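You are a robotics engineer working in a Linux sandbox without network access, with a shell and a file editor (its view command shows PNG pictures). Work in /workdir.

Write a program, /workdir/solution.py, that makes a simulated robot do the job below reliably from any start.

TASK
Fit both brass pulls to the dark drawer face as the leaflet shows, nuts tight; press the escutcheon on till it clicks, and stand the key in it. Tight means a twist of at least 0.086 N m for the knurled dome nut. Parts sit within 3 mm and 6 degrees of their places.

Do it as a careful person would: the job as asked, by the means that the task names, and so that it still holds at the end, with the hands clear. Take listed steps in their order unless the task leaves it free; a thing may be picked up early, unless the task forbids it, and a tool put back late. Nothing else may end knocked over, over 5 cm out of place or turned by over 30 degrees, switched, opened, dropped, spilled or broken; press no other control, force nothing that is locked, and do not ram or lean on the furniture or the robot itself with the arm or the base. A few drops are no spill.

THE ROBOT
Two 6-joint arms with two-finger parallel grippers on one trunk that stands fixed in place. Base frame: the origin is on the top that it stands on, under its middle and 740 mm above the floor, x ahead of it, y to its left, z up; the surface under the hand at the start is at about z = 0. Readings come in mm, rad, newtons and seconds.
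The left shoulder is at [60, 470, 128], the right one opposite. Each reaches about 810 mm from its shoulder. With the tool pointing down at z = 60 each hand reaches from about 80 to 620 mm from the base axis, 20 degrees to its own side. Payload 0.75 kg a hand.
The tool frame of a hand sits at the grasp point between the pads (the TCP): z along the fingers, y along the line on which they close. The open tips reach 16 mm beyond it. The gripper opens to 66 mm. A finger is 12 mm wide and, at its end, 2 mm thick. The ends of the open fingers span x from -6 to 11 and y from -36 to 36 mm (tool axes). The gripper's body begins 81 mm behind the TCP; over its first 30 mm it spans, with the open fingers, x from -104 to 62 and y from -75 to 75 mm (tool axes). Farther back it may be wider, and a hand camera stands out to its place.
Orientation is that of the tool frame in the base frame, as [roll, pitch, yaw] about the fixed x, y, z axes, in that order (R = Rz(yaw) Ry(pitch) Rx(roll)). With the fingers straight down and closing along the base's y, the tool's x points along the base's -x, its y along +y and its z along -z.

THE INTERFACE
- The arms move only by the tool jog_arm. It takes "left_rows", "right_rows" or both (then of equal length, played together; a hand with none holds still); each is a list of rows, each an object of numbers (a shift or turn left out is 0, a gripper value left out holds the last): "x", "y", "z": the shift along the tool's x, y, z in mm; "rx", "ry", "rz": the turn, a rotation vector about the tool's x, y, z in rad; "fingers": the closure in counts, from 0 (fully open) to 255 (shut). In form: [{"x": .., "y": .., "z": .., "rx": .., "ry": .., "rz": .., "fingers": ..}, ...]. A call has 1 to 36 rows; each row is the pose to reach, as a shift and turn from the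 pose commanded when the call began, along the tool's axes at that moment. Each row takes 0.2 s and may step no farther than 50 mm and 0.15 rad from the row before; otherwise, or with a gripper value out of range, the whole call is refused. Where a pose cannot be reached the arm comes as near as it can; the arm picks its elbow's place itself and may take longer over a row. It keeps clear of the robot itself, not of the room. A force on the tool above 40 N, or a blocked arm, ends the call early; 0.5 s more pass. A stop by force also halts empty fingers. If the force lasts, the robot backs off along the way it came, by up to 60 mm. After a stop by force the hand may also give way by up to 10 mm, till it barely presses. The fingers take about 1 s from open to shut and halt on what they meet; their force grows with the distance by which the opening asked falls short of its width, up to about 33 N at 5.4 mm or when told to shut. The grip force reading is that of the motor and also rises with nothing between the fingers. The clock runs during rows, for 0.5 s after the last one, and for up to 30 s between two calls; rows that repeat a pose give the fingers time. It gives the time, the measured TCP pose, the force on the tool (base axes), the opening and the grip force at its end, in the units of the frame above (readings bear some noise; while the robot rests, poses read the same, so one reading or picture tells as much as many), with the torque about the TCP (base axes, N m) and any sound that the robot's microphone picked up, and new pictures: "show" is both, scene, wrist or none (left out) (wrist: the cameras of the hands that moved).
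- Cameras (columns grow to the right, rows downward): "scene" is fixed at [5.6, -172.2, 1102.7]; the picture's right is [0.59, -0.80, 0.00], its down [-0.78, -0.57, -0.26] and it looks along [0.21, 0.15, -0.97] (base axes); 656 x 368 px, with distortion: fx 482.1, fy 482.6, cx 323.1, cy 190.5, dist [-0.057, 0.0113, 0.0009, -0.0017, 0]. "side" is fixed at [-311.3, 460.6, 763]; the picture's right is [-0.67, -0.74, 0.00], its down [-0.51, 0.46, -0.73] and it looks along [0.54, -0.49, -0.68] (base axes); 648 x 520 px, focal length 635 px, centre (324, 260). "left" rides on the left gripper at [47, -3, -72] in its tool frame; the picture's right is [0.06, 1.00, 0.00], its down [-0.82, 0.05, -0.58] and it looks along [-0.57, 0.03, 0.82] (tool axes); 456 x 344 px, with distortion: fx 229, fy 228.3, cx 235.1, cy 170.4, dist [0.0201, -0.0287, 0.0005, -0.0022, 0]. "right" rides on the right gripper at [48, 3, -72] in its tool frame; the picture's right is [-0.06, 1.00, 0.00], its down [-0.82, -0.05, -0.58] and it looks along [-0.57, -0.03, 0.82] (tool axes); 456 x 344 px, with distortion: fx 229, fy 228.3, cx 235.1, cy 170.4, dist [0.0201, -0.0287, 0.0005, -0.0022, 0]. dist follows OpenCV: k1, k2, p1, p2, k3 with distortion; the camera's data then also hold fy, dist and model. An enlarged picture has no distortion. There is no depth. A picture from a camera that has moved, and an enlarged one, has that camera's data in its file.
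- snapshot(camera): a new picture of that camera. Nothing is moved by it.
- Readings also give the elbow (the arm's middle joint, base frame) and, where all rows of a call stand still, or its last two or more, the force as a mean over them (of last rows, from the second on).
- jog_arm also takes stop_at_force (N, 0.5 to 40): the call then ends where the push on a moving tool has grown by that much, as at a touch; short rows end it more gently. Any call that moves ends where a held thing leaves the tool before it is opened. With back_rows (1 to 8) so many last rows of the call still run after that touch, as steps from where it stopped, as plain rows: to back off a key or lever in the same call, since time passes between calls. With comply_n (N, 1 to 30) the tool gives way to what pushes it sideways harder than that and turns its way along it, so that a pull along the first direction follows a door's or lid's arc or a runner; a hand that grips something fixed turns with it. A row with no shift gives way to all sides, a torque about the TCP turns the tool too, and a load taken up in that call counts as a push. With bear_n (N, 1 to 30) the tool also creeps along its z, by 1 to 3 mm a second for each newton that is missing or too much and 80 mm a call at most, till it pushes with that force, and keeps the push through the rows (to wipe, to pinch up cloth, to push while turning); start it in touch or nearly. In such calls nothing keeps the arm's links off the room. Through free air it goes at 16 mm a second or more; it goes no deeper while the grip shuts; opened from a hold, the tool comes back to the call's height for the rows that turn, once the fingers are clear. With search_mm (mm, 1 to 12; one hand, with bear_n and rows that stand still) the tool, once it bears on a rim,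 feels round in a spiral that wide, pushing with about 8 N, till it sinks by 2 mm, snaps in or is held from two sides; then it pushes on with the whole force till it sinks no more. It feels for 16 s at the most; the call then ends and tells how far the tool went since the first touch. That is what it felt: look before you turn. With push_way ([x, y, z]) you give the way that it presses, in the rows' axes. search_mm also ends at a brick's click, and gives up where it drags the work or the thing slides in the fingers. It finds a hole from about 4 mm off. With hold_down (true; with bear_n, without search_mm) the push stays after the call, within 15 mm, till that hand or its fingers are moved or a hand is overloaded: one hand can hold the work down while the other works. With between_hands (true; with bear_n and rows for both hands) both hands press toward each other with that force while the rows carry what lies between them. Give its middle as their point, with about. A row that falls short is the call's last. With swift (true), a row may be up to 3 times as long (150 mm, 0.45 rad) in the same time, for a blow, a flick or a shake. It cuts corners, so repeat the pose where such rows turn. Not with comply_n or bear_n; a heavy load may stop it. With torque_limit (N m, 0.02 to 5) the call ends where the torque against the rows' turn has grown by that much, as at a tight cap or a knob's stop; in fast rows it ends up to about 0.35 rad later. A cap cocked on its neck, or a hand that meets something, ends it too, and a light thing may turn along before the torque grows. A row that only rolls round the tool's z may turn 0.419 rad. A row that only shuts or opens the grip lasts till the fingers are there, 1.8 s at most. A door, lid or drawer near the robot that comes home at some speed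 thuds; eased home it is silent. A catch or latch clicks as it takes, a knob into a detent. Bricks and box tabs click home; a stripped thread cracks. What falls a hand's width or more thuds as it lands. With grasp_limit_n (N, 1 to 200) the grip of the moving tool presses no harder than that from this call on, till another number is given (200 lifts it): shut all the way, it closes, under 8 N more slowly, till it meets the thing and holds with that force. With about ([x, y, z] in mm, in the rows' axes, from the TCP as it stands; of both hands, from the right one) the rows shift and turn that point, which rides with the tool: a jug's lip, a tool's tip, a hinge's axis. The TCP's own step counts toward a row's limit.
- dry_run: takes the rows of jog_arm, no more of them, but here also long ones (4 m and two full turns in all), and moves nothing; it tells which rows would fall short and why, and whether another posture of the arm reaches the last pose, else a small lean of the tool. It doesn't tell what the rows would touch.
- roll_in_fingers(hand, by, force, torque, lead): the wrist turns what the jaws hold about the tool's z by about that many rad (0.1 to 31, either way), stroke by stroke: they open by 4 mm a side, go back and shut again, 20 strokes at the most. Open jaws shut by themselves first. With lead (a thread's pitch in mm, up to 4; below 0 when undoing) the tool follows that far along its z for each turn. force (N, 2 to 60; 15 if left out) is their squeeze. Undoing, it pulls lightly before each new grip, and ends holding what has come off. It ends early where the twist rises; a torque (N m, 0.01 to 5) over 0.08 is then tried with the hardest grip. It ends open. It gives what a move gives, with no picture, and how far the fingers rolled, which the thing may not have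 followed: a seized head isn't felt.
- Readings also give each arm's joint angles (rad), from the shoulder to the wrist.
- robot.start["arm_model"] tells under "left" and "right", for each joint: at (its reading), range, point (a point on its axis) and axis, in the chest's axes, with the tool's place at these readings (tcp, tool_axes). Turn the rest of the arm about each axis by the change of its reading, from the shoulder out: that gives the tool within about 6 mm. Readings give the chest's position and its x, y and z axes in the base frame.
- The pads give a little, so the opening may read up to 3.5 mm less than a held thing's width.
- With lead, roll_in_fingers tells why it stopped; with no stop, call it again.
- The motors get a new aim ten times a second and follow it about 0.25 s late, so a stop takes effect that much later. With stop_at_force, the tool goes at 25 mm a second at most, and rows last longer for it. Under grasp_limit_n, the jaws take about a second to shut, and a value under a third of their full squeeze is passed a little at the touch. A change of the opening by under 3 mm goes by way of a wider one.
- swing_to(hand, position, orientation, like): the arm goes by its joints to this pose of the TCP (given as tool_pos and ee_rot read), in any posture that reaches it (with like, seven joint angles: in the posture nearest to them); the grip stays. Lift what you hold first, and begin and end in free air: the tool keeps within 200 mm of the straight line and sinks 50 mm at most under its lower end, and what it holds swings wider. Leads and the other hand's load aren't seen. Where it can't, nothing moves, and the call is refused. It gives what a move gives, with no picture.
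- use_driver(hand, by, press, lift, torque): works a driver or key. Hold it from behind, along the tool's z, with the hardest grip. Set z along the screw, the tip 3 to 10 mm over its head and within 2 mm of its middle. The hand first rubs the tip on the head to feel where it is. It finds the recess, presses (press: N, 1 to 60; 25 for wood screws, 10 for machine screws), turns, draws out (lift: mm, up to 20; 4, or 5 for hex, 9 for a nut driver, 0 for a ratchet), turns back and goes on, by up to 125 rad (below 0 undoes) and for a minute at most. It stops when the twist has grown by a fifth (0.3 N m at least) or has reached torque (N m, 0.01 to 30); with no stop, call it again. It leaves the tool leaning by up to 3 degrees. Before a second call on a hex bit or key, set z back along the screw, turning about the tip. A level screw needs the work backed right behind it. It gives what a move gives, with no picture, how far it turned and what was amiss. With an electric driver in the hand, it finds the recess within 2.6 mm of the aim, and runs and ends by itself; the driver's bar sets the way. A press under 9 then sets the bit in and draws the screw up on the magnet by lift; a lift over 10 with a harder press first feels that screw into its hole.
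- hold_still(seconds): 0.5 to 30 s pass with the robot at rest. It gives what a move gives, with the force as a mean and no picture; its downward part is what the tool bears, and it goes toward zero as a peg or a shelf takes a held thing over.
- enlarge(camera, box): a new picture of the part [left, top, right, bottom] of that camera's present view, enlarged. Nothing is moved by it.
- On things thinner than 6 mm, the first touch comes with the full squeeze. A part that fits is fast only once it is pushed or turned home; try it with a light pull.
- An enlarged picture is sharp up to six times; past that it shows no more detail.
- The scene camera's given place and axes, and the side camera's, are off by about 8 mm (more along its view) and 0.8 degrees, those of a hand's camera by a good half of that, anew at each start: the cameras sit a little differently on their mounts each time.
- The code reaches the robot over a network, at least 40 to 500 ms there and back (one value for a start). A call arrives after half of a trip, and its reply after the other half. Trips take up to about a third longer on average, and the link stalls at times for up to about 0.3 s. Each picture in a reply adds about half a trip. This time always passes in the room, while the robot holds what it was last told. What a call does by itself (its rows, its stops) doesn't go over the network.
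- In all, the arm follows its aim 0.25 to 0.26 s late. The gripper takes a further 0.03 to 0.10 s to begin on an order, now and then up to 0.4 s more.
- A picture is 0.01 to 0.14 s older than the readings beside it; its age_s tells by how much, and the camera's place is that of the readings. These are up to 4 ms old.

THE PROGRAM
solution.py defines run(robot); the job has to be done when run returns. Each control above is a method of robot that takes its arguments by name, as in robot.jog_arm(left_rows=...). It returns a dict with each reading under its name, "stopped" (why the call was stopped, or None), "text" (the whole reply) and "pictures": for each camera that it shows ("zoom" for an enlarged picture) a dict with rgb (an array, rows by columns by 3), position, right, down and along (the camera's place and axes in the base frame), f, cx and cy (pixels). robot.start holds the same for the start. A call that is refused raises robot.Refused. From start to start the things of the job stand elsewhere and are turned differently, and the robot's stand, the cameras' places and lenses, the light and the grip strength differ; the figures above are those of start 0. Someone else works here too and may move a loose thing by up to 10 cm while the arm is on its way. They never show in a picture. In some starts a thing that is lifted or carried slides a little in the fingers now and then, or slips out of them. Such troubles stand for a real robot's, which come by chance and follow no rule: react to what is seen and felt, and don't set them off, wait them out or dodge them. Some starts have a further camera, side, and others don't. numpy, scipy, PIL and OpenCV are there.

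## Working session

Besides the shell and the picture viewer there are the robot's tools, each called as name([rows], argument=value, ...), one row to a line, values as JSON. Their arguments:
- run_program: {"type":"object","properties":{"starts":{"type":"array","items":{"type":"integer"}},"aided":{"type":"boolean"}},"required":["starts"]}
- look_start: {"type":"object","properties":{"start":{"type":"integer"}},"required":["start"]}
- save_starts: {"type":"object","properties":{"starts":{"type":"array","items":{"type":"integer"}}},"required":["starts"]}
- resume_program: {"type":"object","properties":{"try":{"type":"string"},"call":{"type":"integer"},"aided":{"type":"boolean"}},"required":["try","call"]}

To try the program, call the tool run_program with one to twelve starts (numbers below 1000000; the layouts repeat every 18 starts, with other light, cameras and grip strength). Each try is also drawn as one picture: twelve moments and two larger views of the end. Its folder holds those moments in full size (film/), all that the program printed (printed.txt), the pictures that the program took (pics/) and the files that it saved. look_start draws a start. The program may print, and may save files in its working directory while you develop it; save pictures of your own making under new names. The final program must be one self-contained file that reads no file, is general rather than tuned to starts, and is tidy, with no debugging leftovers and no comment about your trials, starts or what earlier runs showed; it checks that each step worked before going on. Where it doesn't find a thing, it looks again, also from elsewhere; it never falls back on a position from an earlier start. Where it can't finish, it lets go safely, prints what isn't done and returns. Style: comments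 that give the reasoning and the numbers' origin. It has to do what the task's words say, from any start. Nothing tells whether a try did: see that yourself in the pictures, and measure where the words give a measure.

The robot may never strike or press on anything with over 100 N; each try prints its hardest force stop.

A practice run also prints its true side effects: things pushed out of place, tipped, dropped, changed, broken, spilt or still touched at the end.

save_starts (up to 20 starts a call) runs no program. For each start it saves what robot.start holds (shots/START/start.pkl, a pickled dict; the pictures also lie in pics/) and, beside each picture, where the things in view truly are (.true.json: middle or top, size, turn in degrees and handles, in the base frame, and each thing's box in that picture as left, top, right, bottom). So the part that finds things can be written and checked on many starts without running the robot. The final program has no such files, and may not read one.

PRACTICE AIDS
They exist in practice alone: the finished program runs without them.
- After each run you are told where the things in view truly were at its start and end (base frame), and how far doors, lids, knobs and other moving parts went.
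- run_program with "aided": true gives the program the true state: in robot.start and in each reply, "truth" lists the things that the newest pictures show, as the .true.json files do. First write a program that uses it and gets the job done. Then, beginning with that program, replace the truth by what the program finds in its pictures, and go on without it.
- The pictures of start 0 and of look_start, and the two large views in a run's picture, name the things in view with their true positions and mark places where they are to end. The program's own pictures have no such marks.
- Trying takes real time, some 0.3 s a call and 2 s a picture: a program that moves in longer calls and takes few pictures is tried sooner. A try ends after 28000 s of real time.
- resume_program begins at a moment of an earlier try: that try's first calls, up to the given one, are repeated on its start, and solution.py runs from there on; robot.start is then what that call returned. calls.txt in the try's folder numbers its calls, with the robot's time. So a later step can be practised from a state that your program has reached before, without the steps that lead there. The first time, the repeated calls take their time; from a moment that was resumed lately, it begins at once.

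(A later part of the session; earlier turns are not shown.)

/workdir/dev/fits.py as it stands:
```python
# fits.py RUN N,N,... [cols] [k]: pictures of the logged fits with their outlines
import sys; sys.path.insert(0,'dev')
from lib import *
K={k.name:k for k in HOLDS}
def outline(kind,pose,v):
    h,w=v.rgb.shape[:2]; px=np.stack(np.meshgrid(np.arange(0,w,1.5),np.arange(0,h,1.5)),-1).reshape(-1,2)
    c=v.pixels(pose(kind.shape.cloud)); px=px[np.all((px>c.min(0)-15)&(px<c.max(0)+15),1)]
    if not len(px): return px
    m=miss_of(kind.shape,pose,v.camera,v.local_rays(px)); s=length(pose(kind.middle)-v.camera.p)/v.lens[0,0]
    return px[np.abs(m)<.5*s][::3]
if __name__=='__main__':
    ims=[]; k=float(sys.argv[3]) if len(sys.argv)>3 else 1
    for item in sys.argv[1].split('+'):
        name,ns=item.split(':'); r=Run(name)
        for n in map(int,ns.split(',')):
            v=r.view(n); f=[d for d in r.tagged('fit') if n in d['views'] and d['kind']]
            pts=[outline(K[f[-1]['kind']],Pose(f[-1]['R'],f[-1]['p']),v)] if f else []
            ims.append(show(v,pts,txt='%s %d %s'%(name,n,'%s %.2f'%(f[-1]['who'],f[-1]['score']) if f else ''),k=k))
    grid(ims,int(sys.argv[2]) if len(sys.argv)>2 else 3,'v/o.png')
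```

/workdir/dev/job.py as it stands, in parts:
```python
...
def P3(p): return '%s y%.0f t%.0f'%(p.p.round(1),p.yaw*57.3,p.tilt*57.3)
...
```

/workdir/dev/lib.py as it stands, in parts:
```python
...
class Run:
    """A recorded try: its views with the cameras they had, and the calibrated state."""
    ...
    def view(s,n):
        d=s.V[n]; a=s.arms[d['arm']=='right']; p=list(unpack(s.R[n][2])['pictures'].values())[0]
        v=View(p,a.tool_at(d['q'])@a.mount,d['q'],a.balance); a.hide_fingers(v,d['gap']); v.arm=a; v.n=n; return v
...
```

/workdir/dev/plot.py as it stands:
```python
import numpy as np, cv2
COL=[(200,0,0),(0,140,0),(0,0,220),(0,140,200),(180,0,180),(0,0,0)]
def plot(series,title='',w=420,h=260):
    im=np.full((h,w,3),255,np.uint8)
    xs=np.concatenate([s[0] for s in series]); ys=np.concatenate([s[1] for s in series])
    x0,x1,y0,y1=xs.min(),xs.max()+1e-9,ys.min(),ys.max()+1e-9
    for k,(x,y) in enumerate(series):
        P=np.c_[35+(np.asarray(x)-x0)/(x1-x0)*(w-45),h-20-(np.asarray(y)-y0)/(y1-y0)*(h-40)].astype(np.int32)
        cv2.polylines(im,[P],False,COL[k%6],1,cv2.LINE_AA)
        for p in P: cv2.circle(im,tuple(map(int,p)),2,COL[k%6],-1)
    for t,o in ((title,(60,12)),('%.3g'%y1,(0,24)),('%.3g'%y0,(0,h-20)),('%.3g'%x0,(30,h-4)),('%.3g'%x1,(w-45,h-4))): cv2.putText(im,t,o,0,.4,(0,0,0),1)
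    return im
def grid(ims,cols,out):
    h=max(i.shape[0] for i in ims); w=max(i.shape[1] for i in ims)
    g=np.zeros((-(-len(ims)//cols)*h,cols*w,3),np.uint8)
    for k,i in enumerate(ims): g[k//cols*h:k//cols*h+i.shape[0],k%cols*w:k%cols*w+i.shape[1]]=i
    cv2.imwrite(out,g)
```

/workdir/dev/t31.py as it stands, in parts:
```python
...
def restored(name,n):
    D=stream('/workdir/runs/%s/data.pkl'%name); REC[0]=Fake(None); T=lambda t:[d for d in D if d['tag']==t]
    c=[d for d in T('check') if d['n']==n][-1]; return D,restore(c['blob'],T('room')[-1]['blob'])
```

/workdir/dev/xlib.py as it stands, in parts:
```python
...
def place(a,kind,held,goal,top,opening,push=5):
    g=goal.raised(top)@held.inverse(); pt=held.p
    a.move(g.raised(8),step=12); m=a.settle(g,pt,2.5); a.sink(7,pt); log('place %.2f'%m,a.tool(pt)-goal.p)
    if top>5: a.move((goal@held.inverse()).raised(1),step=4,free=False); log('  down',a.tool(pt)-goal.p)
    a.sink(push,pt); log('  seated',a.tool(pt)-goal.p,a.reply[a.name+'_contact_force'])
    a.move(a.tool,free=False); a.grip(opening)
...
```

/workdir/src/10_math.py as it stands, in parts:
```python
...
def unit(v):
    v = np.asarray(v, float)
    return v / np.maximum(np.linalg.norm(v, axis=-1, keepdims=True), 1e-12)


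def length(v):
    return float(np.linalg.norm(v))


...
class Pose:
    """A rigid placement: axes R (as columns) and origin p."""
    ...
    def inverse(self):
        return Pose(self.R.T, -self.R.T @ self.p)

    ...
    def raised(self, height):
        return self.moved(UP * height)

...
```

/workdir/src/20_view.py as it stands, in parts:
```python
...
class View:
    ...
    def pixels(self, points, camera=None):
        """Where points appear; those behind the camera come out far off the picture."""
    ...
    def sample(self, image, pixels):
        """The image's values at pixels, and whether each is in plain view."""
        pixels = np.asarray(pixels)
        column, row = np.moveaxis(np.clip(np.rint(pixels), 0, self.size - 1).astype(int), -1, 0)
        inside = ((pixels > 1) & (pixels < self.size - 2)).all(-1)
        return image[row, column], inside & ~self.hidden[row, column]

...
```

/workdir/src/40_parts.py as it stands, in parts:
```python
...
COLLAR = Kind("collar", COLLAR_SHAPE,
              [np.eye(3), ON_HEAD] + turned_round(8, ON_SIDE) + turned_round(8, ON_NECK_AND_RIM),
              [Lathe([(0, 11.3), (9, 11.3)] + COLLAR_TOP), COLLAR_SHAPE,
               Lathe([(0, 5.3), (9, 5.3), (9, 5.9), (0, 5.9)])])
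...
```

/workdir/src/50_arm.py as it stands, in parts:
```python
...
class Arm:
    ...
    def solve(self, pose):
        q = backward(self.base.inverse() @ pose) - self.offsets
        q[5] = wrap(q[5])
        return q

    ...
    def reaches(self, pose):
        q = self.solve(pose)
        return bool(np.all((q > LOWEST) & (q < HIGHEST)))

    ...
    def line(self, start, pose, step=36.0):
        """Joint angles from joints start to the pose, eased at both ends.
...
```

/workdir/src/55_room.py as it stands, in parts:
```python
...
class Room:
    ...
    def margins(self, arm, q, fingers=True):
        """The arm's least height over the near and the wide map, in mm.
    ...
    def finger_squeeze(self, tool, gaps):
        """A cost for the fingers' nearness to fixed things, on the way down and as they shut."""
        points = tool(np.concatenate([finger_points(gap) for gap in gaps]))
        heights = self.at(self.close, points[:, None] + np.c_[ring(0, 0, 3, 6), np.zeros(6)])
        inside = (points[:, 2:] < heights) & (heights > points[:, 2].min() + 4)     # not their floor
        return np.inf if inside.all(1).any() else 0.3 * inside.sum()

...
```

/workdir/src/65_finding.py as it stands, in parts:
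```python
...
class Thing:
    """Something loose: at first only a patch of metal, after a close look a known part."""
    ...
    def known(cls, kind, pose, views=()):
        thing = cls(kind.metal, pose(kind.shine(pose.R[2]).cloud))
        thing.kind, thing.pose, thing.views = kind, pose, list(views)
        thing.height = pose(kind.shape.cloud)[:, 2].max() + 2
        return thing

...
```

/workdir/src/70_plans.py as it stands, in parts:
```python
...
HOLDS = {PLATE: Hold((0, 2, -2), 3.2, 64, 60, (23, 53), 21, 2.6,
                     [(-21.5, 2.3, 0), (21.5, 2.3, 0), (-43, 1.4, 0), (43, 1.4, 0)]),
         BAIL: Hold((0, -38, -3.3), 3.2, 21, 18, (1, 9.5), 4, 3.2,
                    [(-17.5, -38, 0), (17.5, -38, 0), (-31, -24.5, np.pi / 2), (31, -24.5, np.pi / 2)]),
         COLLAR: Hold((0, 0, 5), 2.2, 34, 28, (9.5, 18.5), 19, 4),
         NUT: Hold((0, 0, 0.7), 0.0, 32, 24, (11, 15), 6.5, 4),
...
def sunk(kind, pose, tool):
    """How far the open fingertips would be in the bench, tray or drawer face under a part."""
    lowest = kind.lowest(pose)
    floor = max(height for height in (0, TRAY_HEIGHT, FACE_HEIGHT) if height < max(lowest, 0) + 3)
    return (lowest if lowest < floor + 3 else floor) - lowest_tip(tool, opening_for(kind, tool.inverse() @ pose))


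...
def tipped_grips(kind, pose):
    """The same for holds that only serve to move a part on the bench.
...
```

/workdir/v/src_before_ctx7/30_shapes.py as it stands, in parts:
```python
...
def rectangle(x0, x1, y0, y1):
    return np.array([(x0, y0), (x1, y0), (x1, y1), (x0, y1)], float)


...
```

View /workdir/runs/025_start41/film.png

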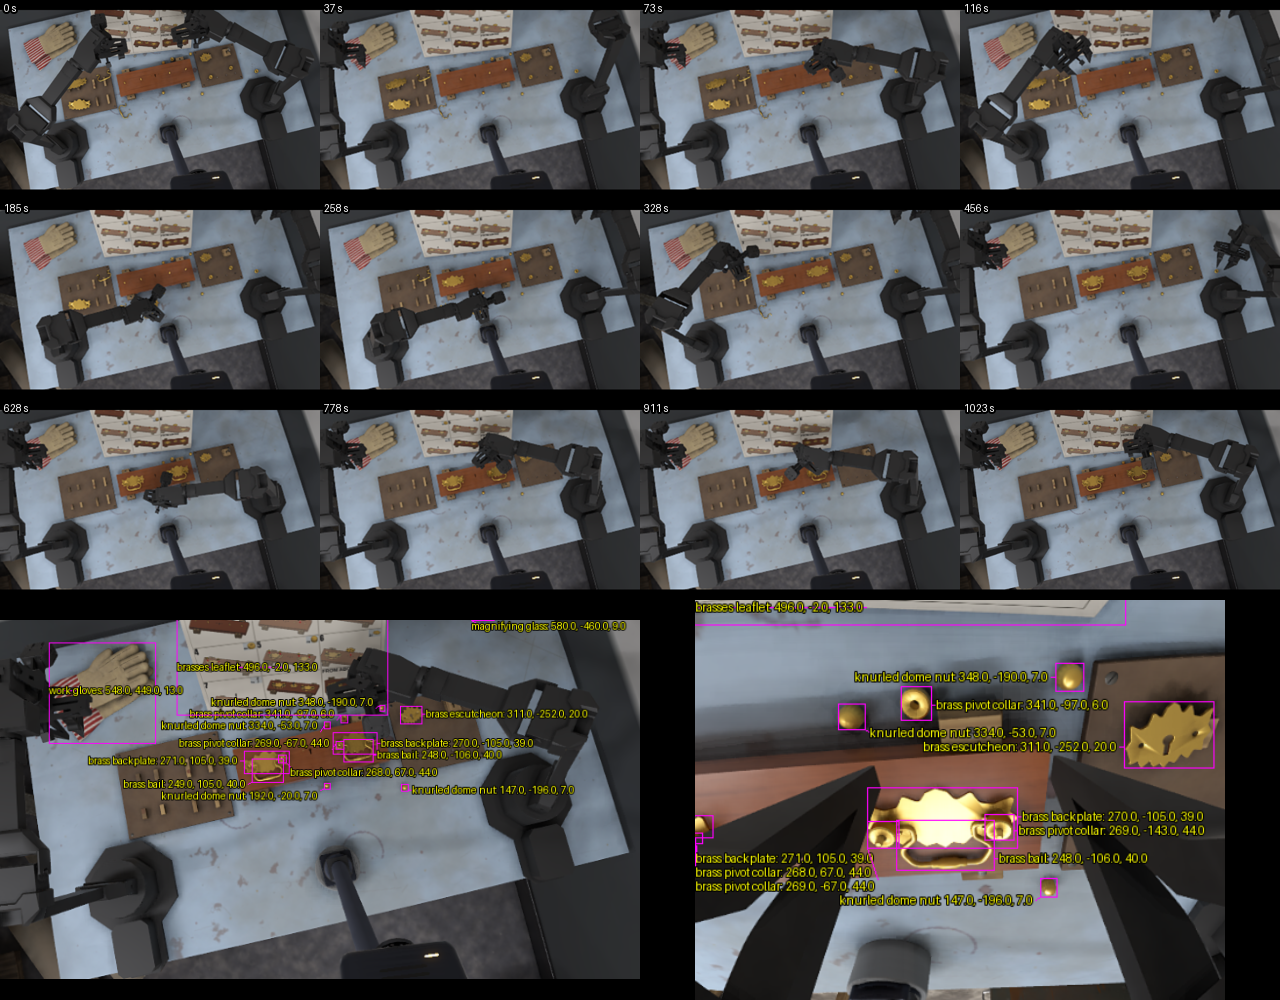

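View /workdir/runs/025_start51/film.png

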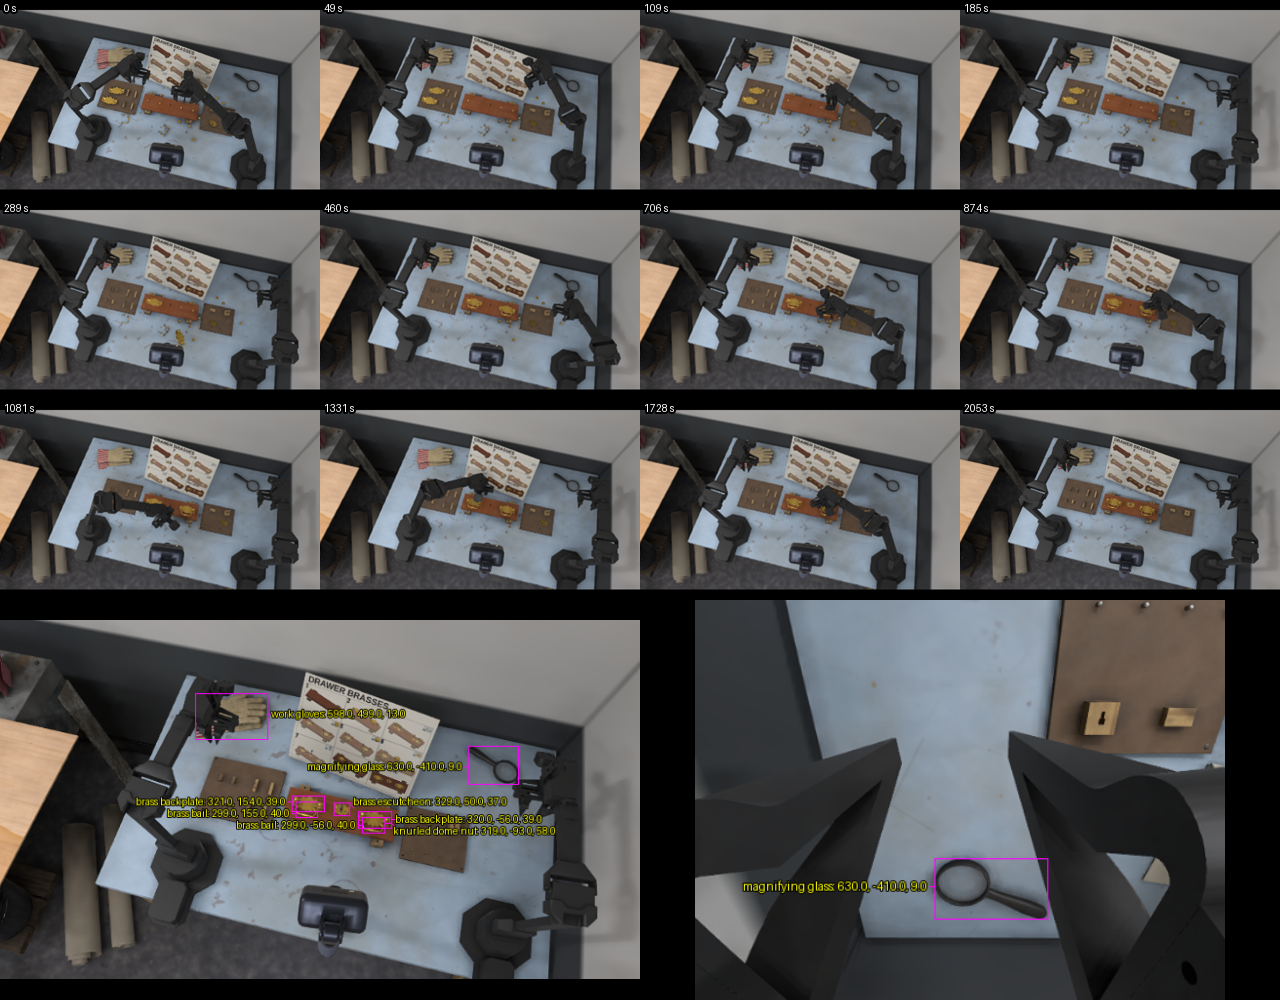

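```bash
cd /workdir; cat dev/t31.py | head -30; cat dev/vv.py; grep -n "MOUNT\|DONE" runs/025_start51/log.txt | tail -14 | cut -c1-120; ls runs/025_start51 runs/025_start51/film
```

```text
from lib import *
exec(open('/workdir/dev/harness.py').read().split('_follow = Arm.follow')[0]); exec(open('/workdir/dev/job.py').read().split('RESUME=None')[0])
def restored(name,n):
    D=stream('/workdir/runs/%s/data.pkl'%name); REC[0]=Fake(None); T=lambda t:[d for d in D if d['tag']==t]
    c=[d for d in T('check') if d['n']==n][-1]; return D,restore(c['blob'],T('room')[-1]['blob'])
# vv.py RUN:a-b+RUN:n [cols] [k]: the recorded views in those call ranges
import sys; sys.path.insert(0,'dev')
from lib import *
from fits import outline,K
ims=[]; k=float(sys.argv[3]) if len(sys.argv)>3 else 1
for item in sys.argv[1].split('+'):
    name,ns=item.split(':'); r=Run(name)
    for rg in ns.split(','):
        a,b=(list(map(int,rg.split('-')))*2)[:2]
        for n in sorted(r.V):
            if a<=n<=b:
                v=r.view(n); f=[d for d in r.tagged('fit') if n in d['views'] and d['kind']]
                pts=[outline(K[f[-1]['kind']],Pose(f[-1]['R'],f[-1]['p']),v)] if f else []
                ims.append(show(v,pts,txt='%s %d %s'%(name,n,'%s %.2f'%(f[-1]['who'],f[-1]['score']) if f else ''),k=k))
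grid(ims,int(sys.argv[2]) if len(sys.argv)>2 else 3,'v/o.png')
206:[399 738]  MOUNT collar left [317.2 198.9  38. ]
215:[413 762] DONE collar t=762
228:[426 785]  MOUNT nut right [322.1 -87.1  50.5]
290:[517 978] DONE nut t=978
332:[570 1088]  MOUNT nut left [318.5 122.9  50.5]
403:[669 1311] DONE nut t=1311
413:[680 1337]  MOUNT nut left [317.2 198.9  50.5]
466:[758 1518] DONE nut t=1518
493:[794 1597]  MOUNT nut right [320.8 -11.1  50.5]
552:[885 1788] DONE nut t=1788
589:[928 1883]  MOUNT escutcheon left [327.7  56.   36. ]
597:[942 1905] DONE escutcheon t=1905
615:[960 1941]  MOUNT key right [327.7  56.   18. ]
690:[1019 2047] DONE key t=2047
runs/025_start51:
calls.txt
data.pkl
film
film.png
log.txt
pics
printed.txt
rec.pkl
solution.py

runs/025_start51/film:
00_0s.png
01_49s.png
02_109s.png
03_185s.png
04_289s.png
05_460s.png
06_706s.png
07_874s.png
08_1081s.png
09_1331s.png
10_1728s.png
11_2053s.png
```

```bash
cd /workdir; sed -n '589,700p' runs/025_start51/log.txt | cut -c1-170; python dev/vv.py 025_start51:928-975 3 1
```

```text
[928 1883]  MOUNT escutcheon left [327.7  56.   36. ]
[930 1887]    fit in_hand escutcheon [369.1  55.5  73.3] y-90 t1 0.97
[930 1887]   in hand moved [-2.   0.  -0.9] [ 0.2 -0.4  0.5] gap 36.7
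[935 1896]    settle in 4 [ 0.2 -0.9  3.9]
[936 1898]    !! ['heard: snap']
[936 1898]    sink 10.9 [-0.1 -0.4 -4.3] [0 0 3]
[937 1899]    !! ['heard: pop']
[941 1903]    fit is_seen escutcheon [327.4  55.8  36. ] y-90 t0 0.97
[942 1905] DONE escutcheon t=1905
[942 1905]  PRESS
[946 1914]    settle in 0 [ 1.5 -1.7 14.2]
[947 1916]    !! ['heard: snap']
[947 1916]    sink 14.2 [ 1.1 -0.8  0.4] [-1  0  4]
[947 1916]    lower left 0.4
[949 1919] CHECK key
[949 1919]  PICK key right [ 369.6 -298.7   11.5] y-89 t1 tool t21 q5 -1.5
[954 1929]    fit pick key [ 370.1 -298.6   11.4] y-89 t2 0.89
[954 1929]   keyway [ 370.1 -298.6   11.4] y-89 t2 3 548
[954 1929]   keyway [ 370.1 -298.6   11.4] y92 t2 3 370
[956 1934]    settle in 1 [ 2.4  0.8 15.3]
[957 1936]    sink 8.6 [ 1.3 -0.3  6.9] [-3  0  0]
[958 1938]    sink 6.9 [-0.1 -1.1  1.3] [-3 -2  1]
[958 1938]    lower left 1.3
[959 1939]    shut 25.0
[960 1941]   held [18.8  0.  57.9] y-0 t161 gap 25.0 31.0
[960 1941] CHECK mount
[960 1941]  MOUNT key right [327.7  56.   18. ]
[962 1946]    fit in_hand key [284.9  25.7  62.6] y-90 t10 0.53
[962 1946]    fit in_hand key [284.2  19.6  61.6] y90 t3 0.81
[962 1946]    fit in_hand key [284.3  19.6  61.3] y-90 t3 0.87
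[962 1946]    fit in_hand key [284.2  19.6  61.4] y90 t3 0.81
[962 1946]    fit in_hand key [284.3  19.6  61.3] y-90 t3 0.87
[962 1946]    fit in_hand key [284.2  19.6  61.4] y90 t3 0.81
[962 1946]    fit in_hand key [283.3  12.4  60.8] y-87 t8 0.57
[962 1946]    fit in_hand key [284.3  19.4  60.8] y90 t2 0.81
[962 1946]    fit in_hand key [283.3  12.2  60.8] y-88 t8 0.56
[962 1946]    fit in_hand key [284.2  18.9  60.6] y90 t2 0.78
[962 1946]   in hand moved [-1.9 -1.6  0.2] [ 2.  -3.1  0.2] gap 25.0
[972 1965]    settle in 9 [ 1.3 -0.1  4.7]
[973 1967]    sink 11.7 [ 1.  -1.   0.2] [-6 -9  4]
[974 1969]    sink -5.3 [ 1.8 -1.4  5.7] [ 6  9 -1]
[976 1971]    fit in_hand key [283.2  25.4  63.5] y-91 t6 0.68
[976 1971]    fit in_hand key [282.8  20.   62.4] y90 t0 0.89
[976 1971]    fit in_hand key [282.8  19.9  61.8] y-90 t1 0.96
[976 1971]    fit in_hand key [282.8  19.9  62. ] y90 t1 0.89
[976 1971]    fit in_hand key [282.8  19.9  61.7] y-90 t1 0.96
[976 1971]    fit in_hand key [282.8  19.9  61.9] y90 t1 0.89
[976 1971]    fit in_hand key [282.8  20.   61.7] y-90 t1 0.96
[976 1971]    fit in_hand key [282.8  20.   61.8] y90 t1 0.89
[976 1971]    fit in_hand key [281.9  12.2  62.1] y-87 t12 0.54
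[976 1971]    fit in_hand key [282.8  19.9  61.5] y90 t1 0.89
[976 1971]   in hand moved [0.3 0.4 0.1] [-0.4  0.4  0.2] gap 24.9
[979 1978]    settle in 2 [-0.2 -0.2  2. ]
[980 1980]    sink 9.0 [ 0.  -0.9  0.3] [-1 -3  5]
[981 1981]    sink -5.2 [ 0.7 -0.5  7.4] [ 6 12  0]
[983 1983]    fit in_hand key [283.5  29.1  64.7] y-89 t7 0.54
[983 1983]    fit in_hand key [282.8  23.2  63.7] y90 t0 0.79
[983 1983]    fit in_hand key [282.9  23.1  63.4] y-89 t0 0.85
[983 1983]    fit in_hand key [282.9  23.1  63.4] y90 t0 0.79
[983 1983]    fit in_hand key [282.9  23.1  63.3] y-89 t0 0.85
[983 1983]    fit in_hand key [282.9  23.1  63.4] y90 t0 0.79
[983 1983]    fit in_hand key [282.9  23.2  63.3] y-89 t0 0.85
[983 1983]    fit in_hand key [282.9  23.2  63.3] y90 t0 0.79
[983 1983]    fit in_hand key [282.3  16.5  62. ] y-87 t9 0.58
[983 1983]    fit in_hand key [282.8  23.   62.9] y90 t1 0.79
[983 1983]   in hand moved [ 0.1  0.1 -0.2] [-0.2  0.  -0.1] gap 24.9
[986 1990]    settle in 2 [ 0.1 -0.2  3.3]
[987 1992]    sink 10.3 [ 0.8 -0.5  0.1] [-1 -3  6]
[988 1994]    sink -5.4 [1.8 0.2 8. ] [ 8 13  0]
[990 1996]    fit in_hand key [283.7  26.1  62.5] y-90 t7 0.64
[990 1996]    fit in_hand key [283.1  21.2  61.7] y90 t2 0.84
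[990 1996]    fit in_hand key [283.1  20.2  60.9] y-90 t0 0.93
[990 1996]    fit in_hand key [283.   20.2  61.1] y90 t0 0.87
[990 1996]    fit in_hand key [283.1  20.2  60.9] y-90 t0 0.93
[990 1996]    fit in_hand key [283.   20.2  61. ] y90 t0 0.87
[990 1996]    fit in_hand key [283.1  20.3  60.8] y-90 t0 0.93
[990 1996]    fit in_hand key [283.   20.3  60.9] y90 t0 0.87
[990 1996]    fit in_hand key [282.1  12.3  61.5] y-88 t11 0.51
[990 1996]    fit in_hand key [283.   20.2  60.6] y90 t1 0.87
[990 1996]   in hand moved [0.1 0.1 0.1] [-0.1  0.2  0.1] gap 24.9
[997 2009]    settle in 6 [ 0.6 -0.3  4.1]
[998 2011]    sink 11.1 [-0.5 -0.4 -3.8] [ 0 -2  2]
[999 2013]    sink 5.0 [-0.8 -0.5 -5.1] [0 0 2]
[1000 2015]    sink -10.6 [ 0.3 -0.4  5.4] [ 6  9 -1]
[1002 2017]    fit in_hand key [283.7  13.1  62.5] y-89 t8 0.63
[1002 2017]    fit in_hand key [283.    7.4  61.8] y91 t2 0.89
[1002 2017]    fit in_hand key [283.    7.2  61.1] y-89 t1 0.94
[1002 2017]    fit in_hand key [283.    7.1  61.3] y91 t1 0.88
[1002 2017]    fit in_hand key [283.    7.2  61. ] y-89 t1 0.94
[1002 2017]    fit in_hand key [283.    7.1  61.2] y91 t1 0.88
[1002 2017]    fit in_hand key [283.    7.2  60.8] y-89 t1 0.94
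[1002 2017]    fit in_hand key [283.    7.2  61. ] y91 t1 0.88
[1002 2017]    fit in_hand key [282.5   0.7  60. ] y-86 t7 0.65
[1002 2017]    fit in_hand key [283.    7.1  60.8] y91 t1 0.88
[1002 2017]   in hand moved [-0.8  0.1  0.5] [-0.1 -0.9  0.4] gap 24.9
[1009 2031]    settle in 6 [1.  1.1 5.8]
[1010 2033]    sink 12.8 [ 0.9  0.7 -4.6] [2 2 3]
[1011 2034]    sink 5.0 [ 0.2  0.7 -7.7] [-1 -1  1]
[1013 2038]    sink 12.4 [  0.6   0.6 -19.1] [-5 -9  4]
[1013 2038]    lower left 0.5
[1016 2042]    shut 24.9
[1019 2047] DONE key t=2047
[1019 2047] CHECK free_hands
[1022 2053] END cpu 70
```

```bash
cd /workdir; cat > dev/t45.py <<'E'
from t31 import *
D,b=restored('025_start41',486)
print(P3(b.face))
th=[t for t in b.things if length(t.place[:2]-(347,-89))<10][0]
pose=Pose(np.eye(3),(346.8,-88.5,-0.6)); th=Thing.known(COLLAR,pose)
print('face coords',b.face.inverse()(pose.p))
room=b.room; hold=HOLDS[COLLAR]
print('leaflet front', [ (y,room.x[:,0][np.argmax(room.leaflet[:,int((y+900)/2.5)]>0)]) for y in (-150,-100,-50,0)])
for cost,tool in tipped_grips(COLLAR,pose):
    tool=tool.raised(max(sunk(COLLAR,pose,tool),0))
    fs=room.finger_squeeze(tool,(hold.opening,hold.shut[0]))
    if fs<np.inf:
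        print('yaw %.0f tilt %.0f fs %.1f'%(tool.yaw*57.3,180-tool.tilt*57.3,fs),tool.R[:,2].round(2),[(a.reaches(tool),np.round(room.margins(a,a.solve(tool),False)),np.round(room.margins(a,a.solve(tool.raised(40)),False))) for a in b.arms[1:]])
E
python dev/t45.py 2>&1 | tail -40
```

```text
[269.6   7.5  36. ] y-89 t0
face coords [ 97.16  75.66 -36.6 ]
leaflet front [(-150, np.float32(387.5)), (-100, np.float32(390.0)), (-50, np.float32(395.0)), (0, np.float32(400.0))]
yaw 30 tilt 36 fs 6.3 [-0.5  -0.29 -0.81] [(True, array([ -78., -119.]), array([-38., -79.]))]
yaw 30 tilt 32 fs 7.5 [-0.45 -0.26 -0.85] [(True, array([ -67., -109.]), array([-27., -69.]))]
yaw 30 tilt 26 fs 9.6 [-0.38 -0.22 -0.9 ] [(True, array([-51., -92.]), array([-11., -52.]))]
yaw 60 tilt 36 fs 5.1 [-0.29 -0.5  -0.81] [(False, array([-57., -99.]), array([-17., -59.]))]
yaw 60 tilt 32 fs 5.4 [-0.26 -0.45 -0.85] [(False, array([-47., -88.]), array([ -7., -48.]))]
yaw -150 tilt 14 fs 9.3 [-0.21 -0.12 -0.97] [(True, array([ -83., -125.]), array([-43., -85.]))]
yaw -150 tilt 29 fs 6.0 [-0.42 -0.24 -0.88] [(True, array([-131., -172.]), array([ -91., -132.]))]
yaw -120 tilt 29 fs 4.2 [-0.24 -0.42 -0.88] [(True, array([ -86., -127.]), array([-46., -87.]))]
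yaw -120 tilt 36 fs 5.1 [-0.29 -0.5  -0.81] [(True, array([-106., -147.]), array([ -66., -107.]))]
yaw -120 tilt 40 fs 4.5 [-0.32 -0.56 -0.76] [(False, array([-114., -156.]), array([ -75., -116.]))]
```

View /workdir/v/o.png

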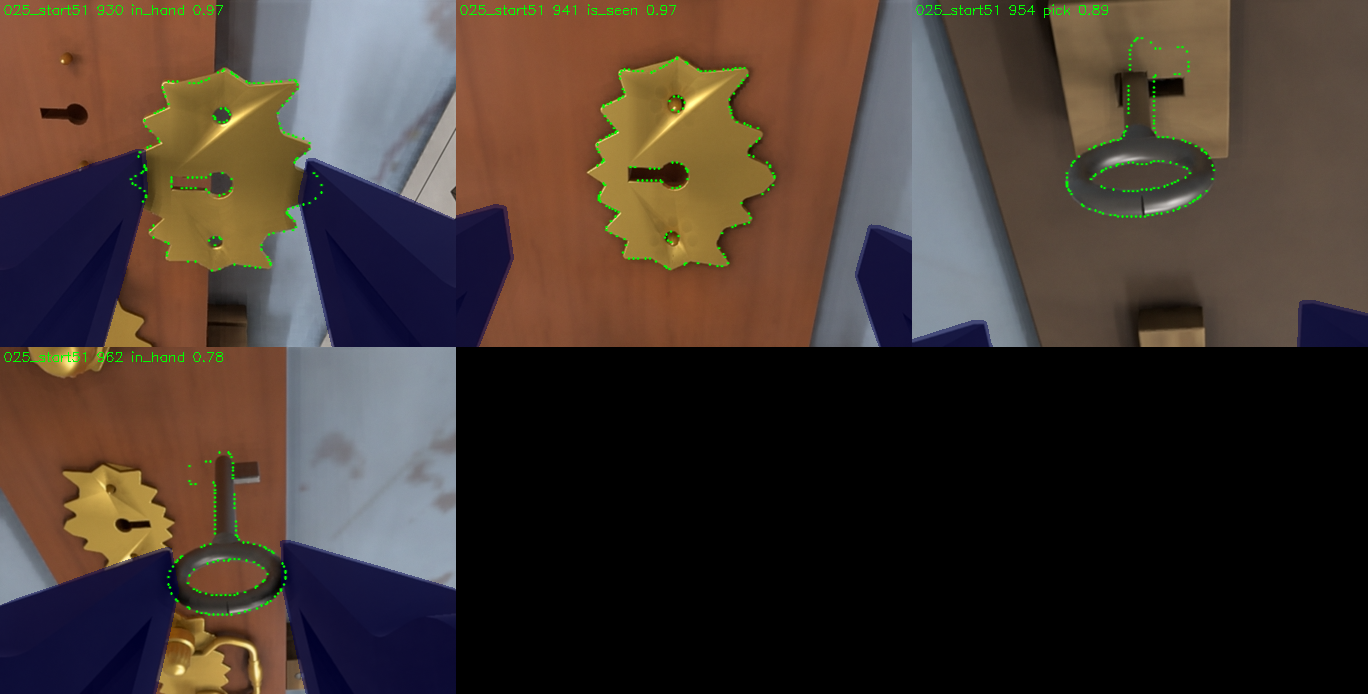

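```bash
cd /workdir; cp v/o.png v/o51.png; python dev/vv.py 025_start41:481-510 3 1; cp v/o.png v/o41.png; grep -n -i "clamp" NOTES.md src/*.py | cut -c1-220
```

```text
src/55_room.py:79:        clamps = (np.abs(np.abs(x) - 130) < 22) & (np.abs(y) < 79)
src/55_room.py:81:        self.bare &= ~board & ~clamps
src/55_room.py:83:        self.fixed = np.max([self.robot, TALL * walls, FACE_HEIGHT * (board | clamps), self.leaflet]
```

View /workdir/v/o41.png

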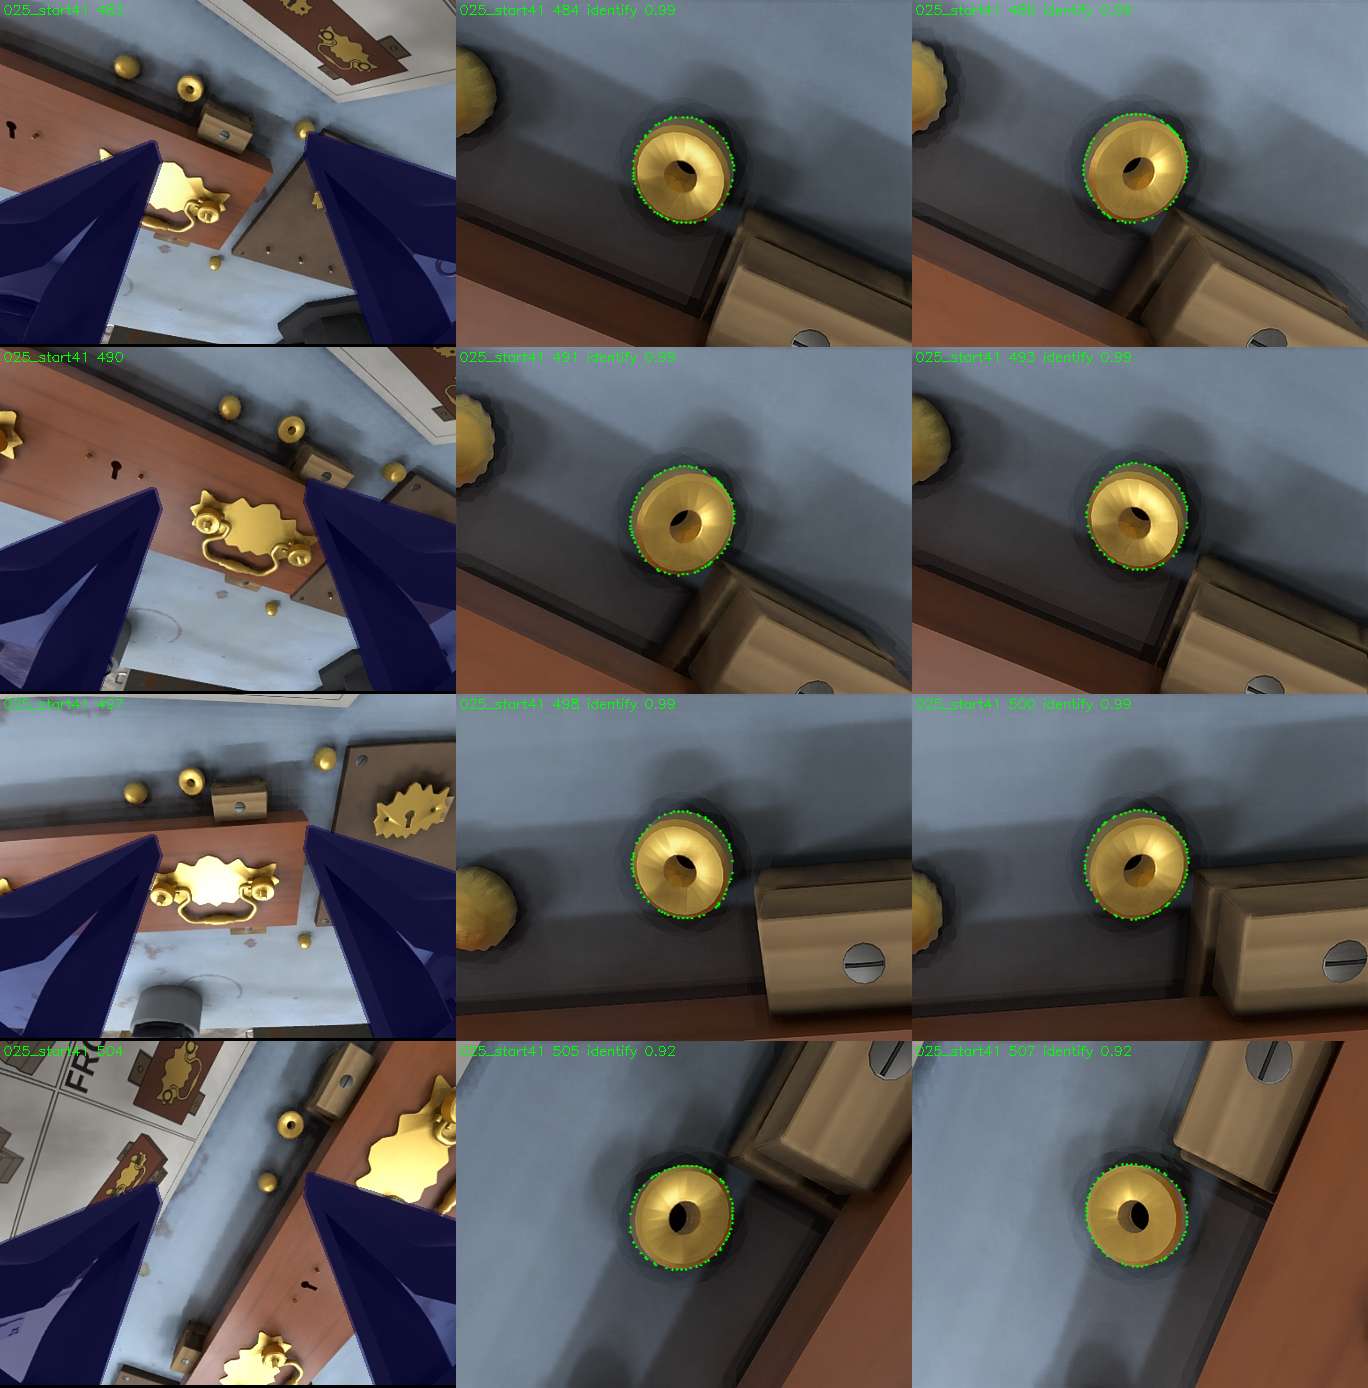

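```bash
cd /workdir; cat > dev/t46.py <<'E'
from lib import *
r=Run('025_start41'); ims=[]
xs,ys=np.arange(90,165,0.2),np.arange(95,40,-0.2)
for h in (0,8,16,24,30):
  for n in (486,500,505):
    v=r.view(n); P=np.stack(np.meshgrid(xs,ys),-1); P=r.face(np.concatenate([P,np.full(P.shape[:2]+(1,),h-36.)],-1))
    im=cv2.remap(v.rgb[:,:,::-1].copy(),np.float32(v.pixels(P)),None,cv2.INTER_LINEAR)
    im=np.uint8(255*(im/255.)**0.6)
    for x in range(100,165,10): cv2.line(im,(int((x-90)*5),0),(int((x-90)*5),400),(0,255,0) if x==130 else (120,120,120),1)
    for y in range(50,95,10): cv2.line(im,(0,int((95-y)*5)),(400,int((95-y)*5)),(0,255,0) if y==50 else (120,120,120),1)
    cv2.putText(im,'h%d n%d'%(h,n),(3,14),0,.45,(0,0,255),1); ims.append(im)
grid(ims,3,'v/o.png')
E
python dev/t46.py; grep -n "FACE_HALF\|FACE_HEIGHT =" src/40_parts.py
```

```text
7:FACE_HEIGHT = 36.0
8:FACE_HALF = np.array([175.0, 52.0])
```

View /workdir/v/o.png

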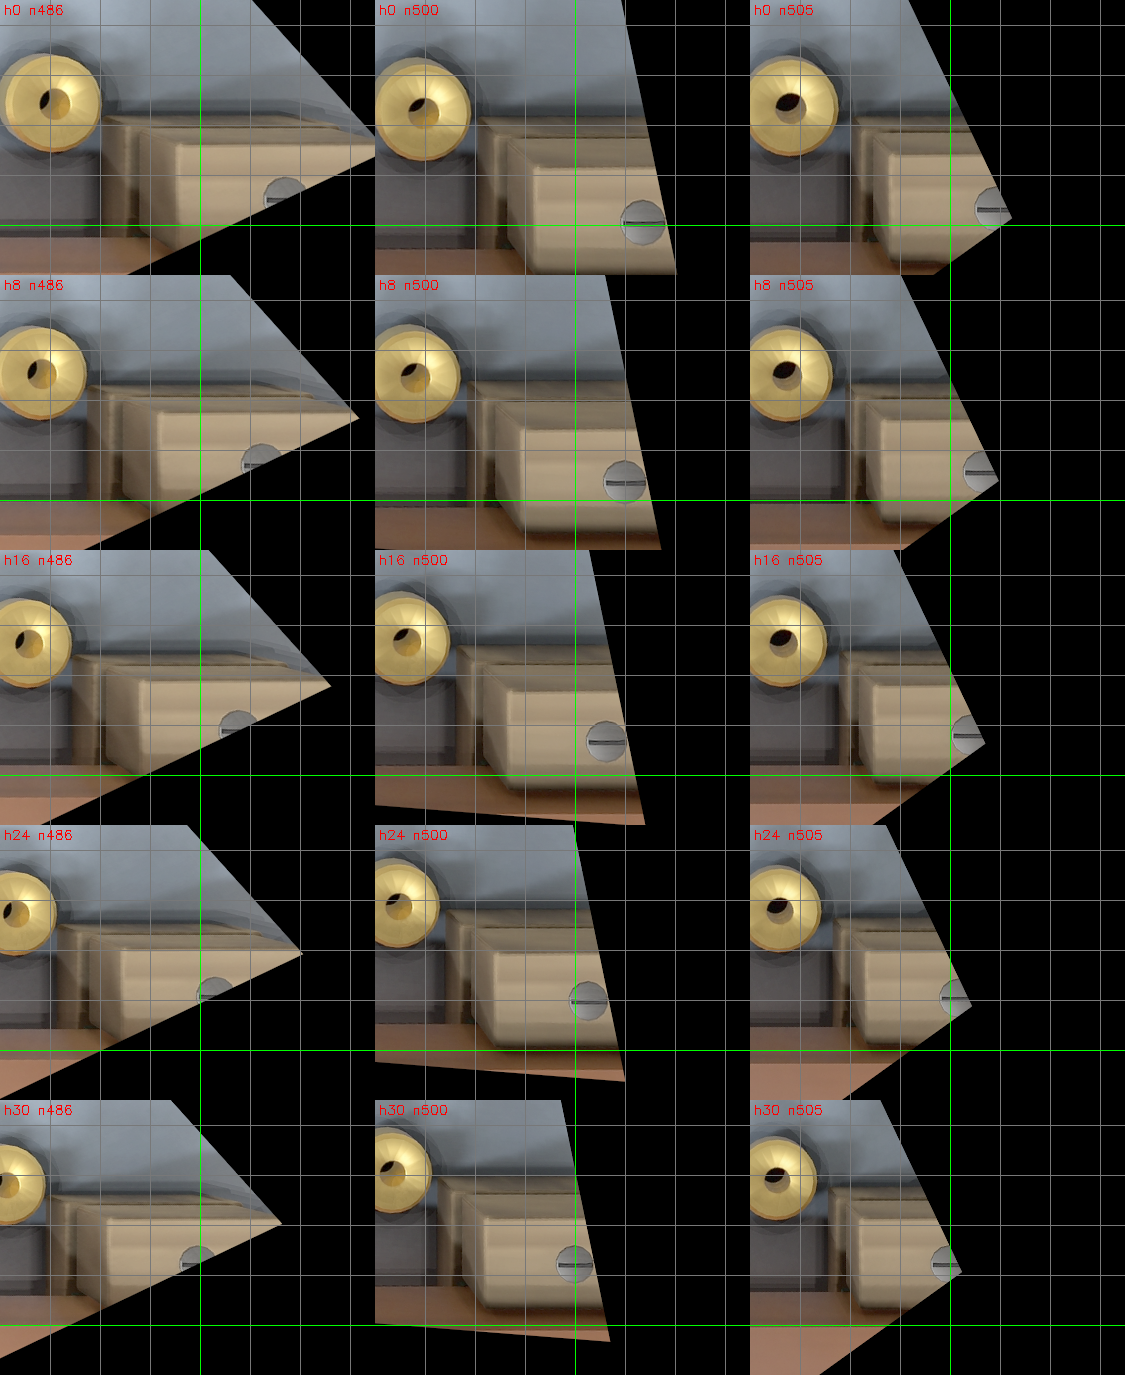

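```bash
cd /workdir; cat > dev/t46b.py <<'E'
from lib import *
r=Run('025_start41'); ims=[]
xs,ys=np.arange(95,165,0.25),np.arange(95,40,-0.25)
V=[r.view(n) for n in r.V if n<=r.learned_at]
for sx,sy in ((1,-1),(-1,-1),(-1,1)):
  c=r.face((130*sx,62*sy,-6))
  def sc(v):
    p=v.pixels(c); ok=v.sample(v.hidden,v.pixels(r.face(np.array([(130*sx+a,(62+b)*sy,-6) for a in(-22,22) for b in(-10,15)]))))[1].all()
    return ok*v.lens[0,0]/length(v.camera.p-c)*(-unit(c-v.camera.p)[2])**4
  for v in sorted(V,key=sc)[-4:]:
    P=np.stack(np.meshgrid(xs*sx,ys*sy),-1); P=r.face(np.concatenate([P,np.full(P.shape[:2]+(1,),-6.)],-1))
    im=cv2.remap(v.rgb[:,:,::-1].copy(),np.float32(v.pixels(P)),None,cv2.INTER_LINEAR); im=np.uint8(255*(im/255.)**0.6)
    cv2.rectangle(im,(60,92),(220,172),(0,255,0),1); cv2.putText(im,'%d %d n%d'%(sx,sy,v.n),(3,14),0,.45,(0,0,255),1); ims.append(im)
grid(ims,4,'v/o.png')
E
python dev/t46b.py; for s in 40 44 46 49 51 38 42; do echo "== $s"; grep -B5 -A1 TROUBLE runs/025_start$s/log.txt | cut -c1-150 | grep -v "settle\|CHECK"; done | head -120
```

```text
== 40
[654 988]   ways square_grips 0 best 99.0
[654 988]   ways tipped_grips 7 best 4.7
[654 988]  PICK nut right [ 484.3 -199.6   -0.5] y-0 t0 tool t32 q5 0.2
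[658 997]    fit pick nut [ 484.3 -199.6   -0.5] y-0 t0 0.00
[658 997] TROUBLE the nut is not where it was seen
--
[666 1009]  identify ['col', 'nut'] [ 483. -199.   10.] -> 0.87 nut [ 484.  -199.8   -0.8] y-0 t0
[666 1009]   ways square_grips 0 best 99.0
[666 1009]   ways tipped_grips 7 best 4.7
[666 1009]  PICK nut right [ 484.  -199.8   -0.8] y-0 t0 tool t32 q5 0.2
[670 1020]    fit pick nut [ 484.  -199.8   -0.8] y-0 t0 0.00
[670 1020] TROUBLE the nut is not where it was seen
--
[678 1032]  identify ['col', 'nut'] [ 484. -199.   10.] -> 0.85 nut [ 484.2 -199.7   -0.4] y0 t0
[678 1032]   ways square_grips 0 best 99.0
[678 1032]   ways tipped_grips 7 best 4.7
[678 1032]  PICK nut right [ 484.2 -199.7   -0.4] y0 t0 tool t32 q5 0.2
[682 1042]    fit pick nut [ 484.2 -199.7   -0.4] y0 t0 0.00
[682 1042] TROUBLE the nut is not where it was seen
--
[690 1054]  identify ['col', 'nut'] [ 483. -199.   10.] -> 0.87 nut [ 483.9 -199.7   -1.1] y-0 t0
[690 1054]   ways square_grips 0 best 99.0
[690 1054]   ways tipped_grips 7 best 4.7
[690 1054]  PICK nut right [ 483.9 -199.7   -1.1] y-0 t0 tool t32 q5 0.2
[694 1065]    fit pick nut [ 483.9 -199.7   -1.1] y-0 t0 0.00
[694 1065] TROUBLE the nut is not where it was seen
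== 44
[726 1394]  sighted [379. -62.  10.] 18 -> 381,-61/16
[729 1397]  identify ['col', 'nut'] [381. -61.  10.] -> 0.86 nut [379.4 -60.8  -1.4] y-0 t0
[729 1397]   ways square_grips 0 best 99.0
[729 1397]   ways tipped_grips 0 best 99.0
[729 1397] TROUBLE there is no way to take the nut
== 46
[327 480]  sighted [ 438. -176.   10.] 19 -> 437,-175/19
[330 482]  identify ['col', 'nut'] [ 437. -176.   10.] -> 0.99 collar [ 437.9 -175.6   -0.8] y0 t0
[330 482]  PICK collar right [ 437.9 -175.6   -0.8] y0 t0 tool t-0 q5 -1.4
[334 492]    fit pick collar [ 437.9 -175.6   -0.8] y0 t0 0.00
[334 492] TROUBLE the collar is not where it was seen
== 49
[183 275]    sink 10.1 [-123.8 -429.5  -16.5] [-2  8  5]
[183 275]    lower left -0.1
[186 279]  PICK backplate right [179.2 -85.3   0. ] y142 t0 tool t-0 q5 1.9
[191 290]    fit pick backplate [181.2 -84.2   0.2] y138 t0 0.10
[191 290] TROUBLE the backplate is not where it was seen
--
[269 358]    sink 3.0 [ 7.8 -4.6 10.3] [-2  2  1]
[270 360]    sink 3.0 [ 6.3 -3.2  7.1] [-1  1  0]
[271 361]    sink 3.0 [ 4.9 -2.4  4.4] [-3  1  2]
[272 362]    sink 3.0 [ 4.7 -2.6  4. ] [-2  2 15]
[272 362]    lower left 4.0
[272 362] TROUBLE the fingers land on something beside the bail
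== 51
[885 1788]   ways square_grips 0 best 99.0
[885 1788]   ways tipped_grips 12 best 0.3
[885 1788]  PICK escutcheon right [ 283.2 -224.5   14.6] y-119 t15 tool t12 q5 1.2
[890 1800]    fit pick escutcheon [ 283.2 -224.5   14.6] y-119 t15 0.00
[890 1800] TROUBLE the escutcheon is not where it was seen
== 38
[193 300]    shut 6.8
[194 301]   held [ 2.7 38.  12.1] y-180 t180 gap 6.8 33.0
[194 301]  MOUNT bail left [267.5 158.1  40. ]
[196 309]    fit in_hand bail [348.2 157.8  71.1] y-90 t2 0.12
[196 309] TROUBLE the bail has shifted in the fingers
--
[553 864]    sink -4.3 [ 1.9 -2.9  6.9] [ 4 -6 -1]
[558 872]    sink 9.0 [-0.5  0.8 -4.5] [-3  5  3]
[559 873]    sink 5.0 [-0.6  0.8 -5. ] [-4  6  8]
[560 875]    sink -10.5 [ 0.4 -0.2  5.5] [ 1 -1 -4]
[560 875] TROUBLE the collar does not go on
== 42
[877 1494]    lower left 0.1
[878 1496]    shut 36.6
[879 1497]   held [ 3.   1.4 16.3] y0 t180 gap 36.6 31.7
[879 1497]  PUT escutcheon right [190.8  -1.   -0.1] y-53 t0 tool t-0
[880 1500]    !! ['stopped in row 12 (right hand): the held thing left the tool; the commanded pose is now the measured one']
[880 1500] TROUBLE the right arm stopped: stopped in row 12 (right hand): the held thing left the tool; the commanded pose is now the measured one
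```

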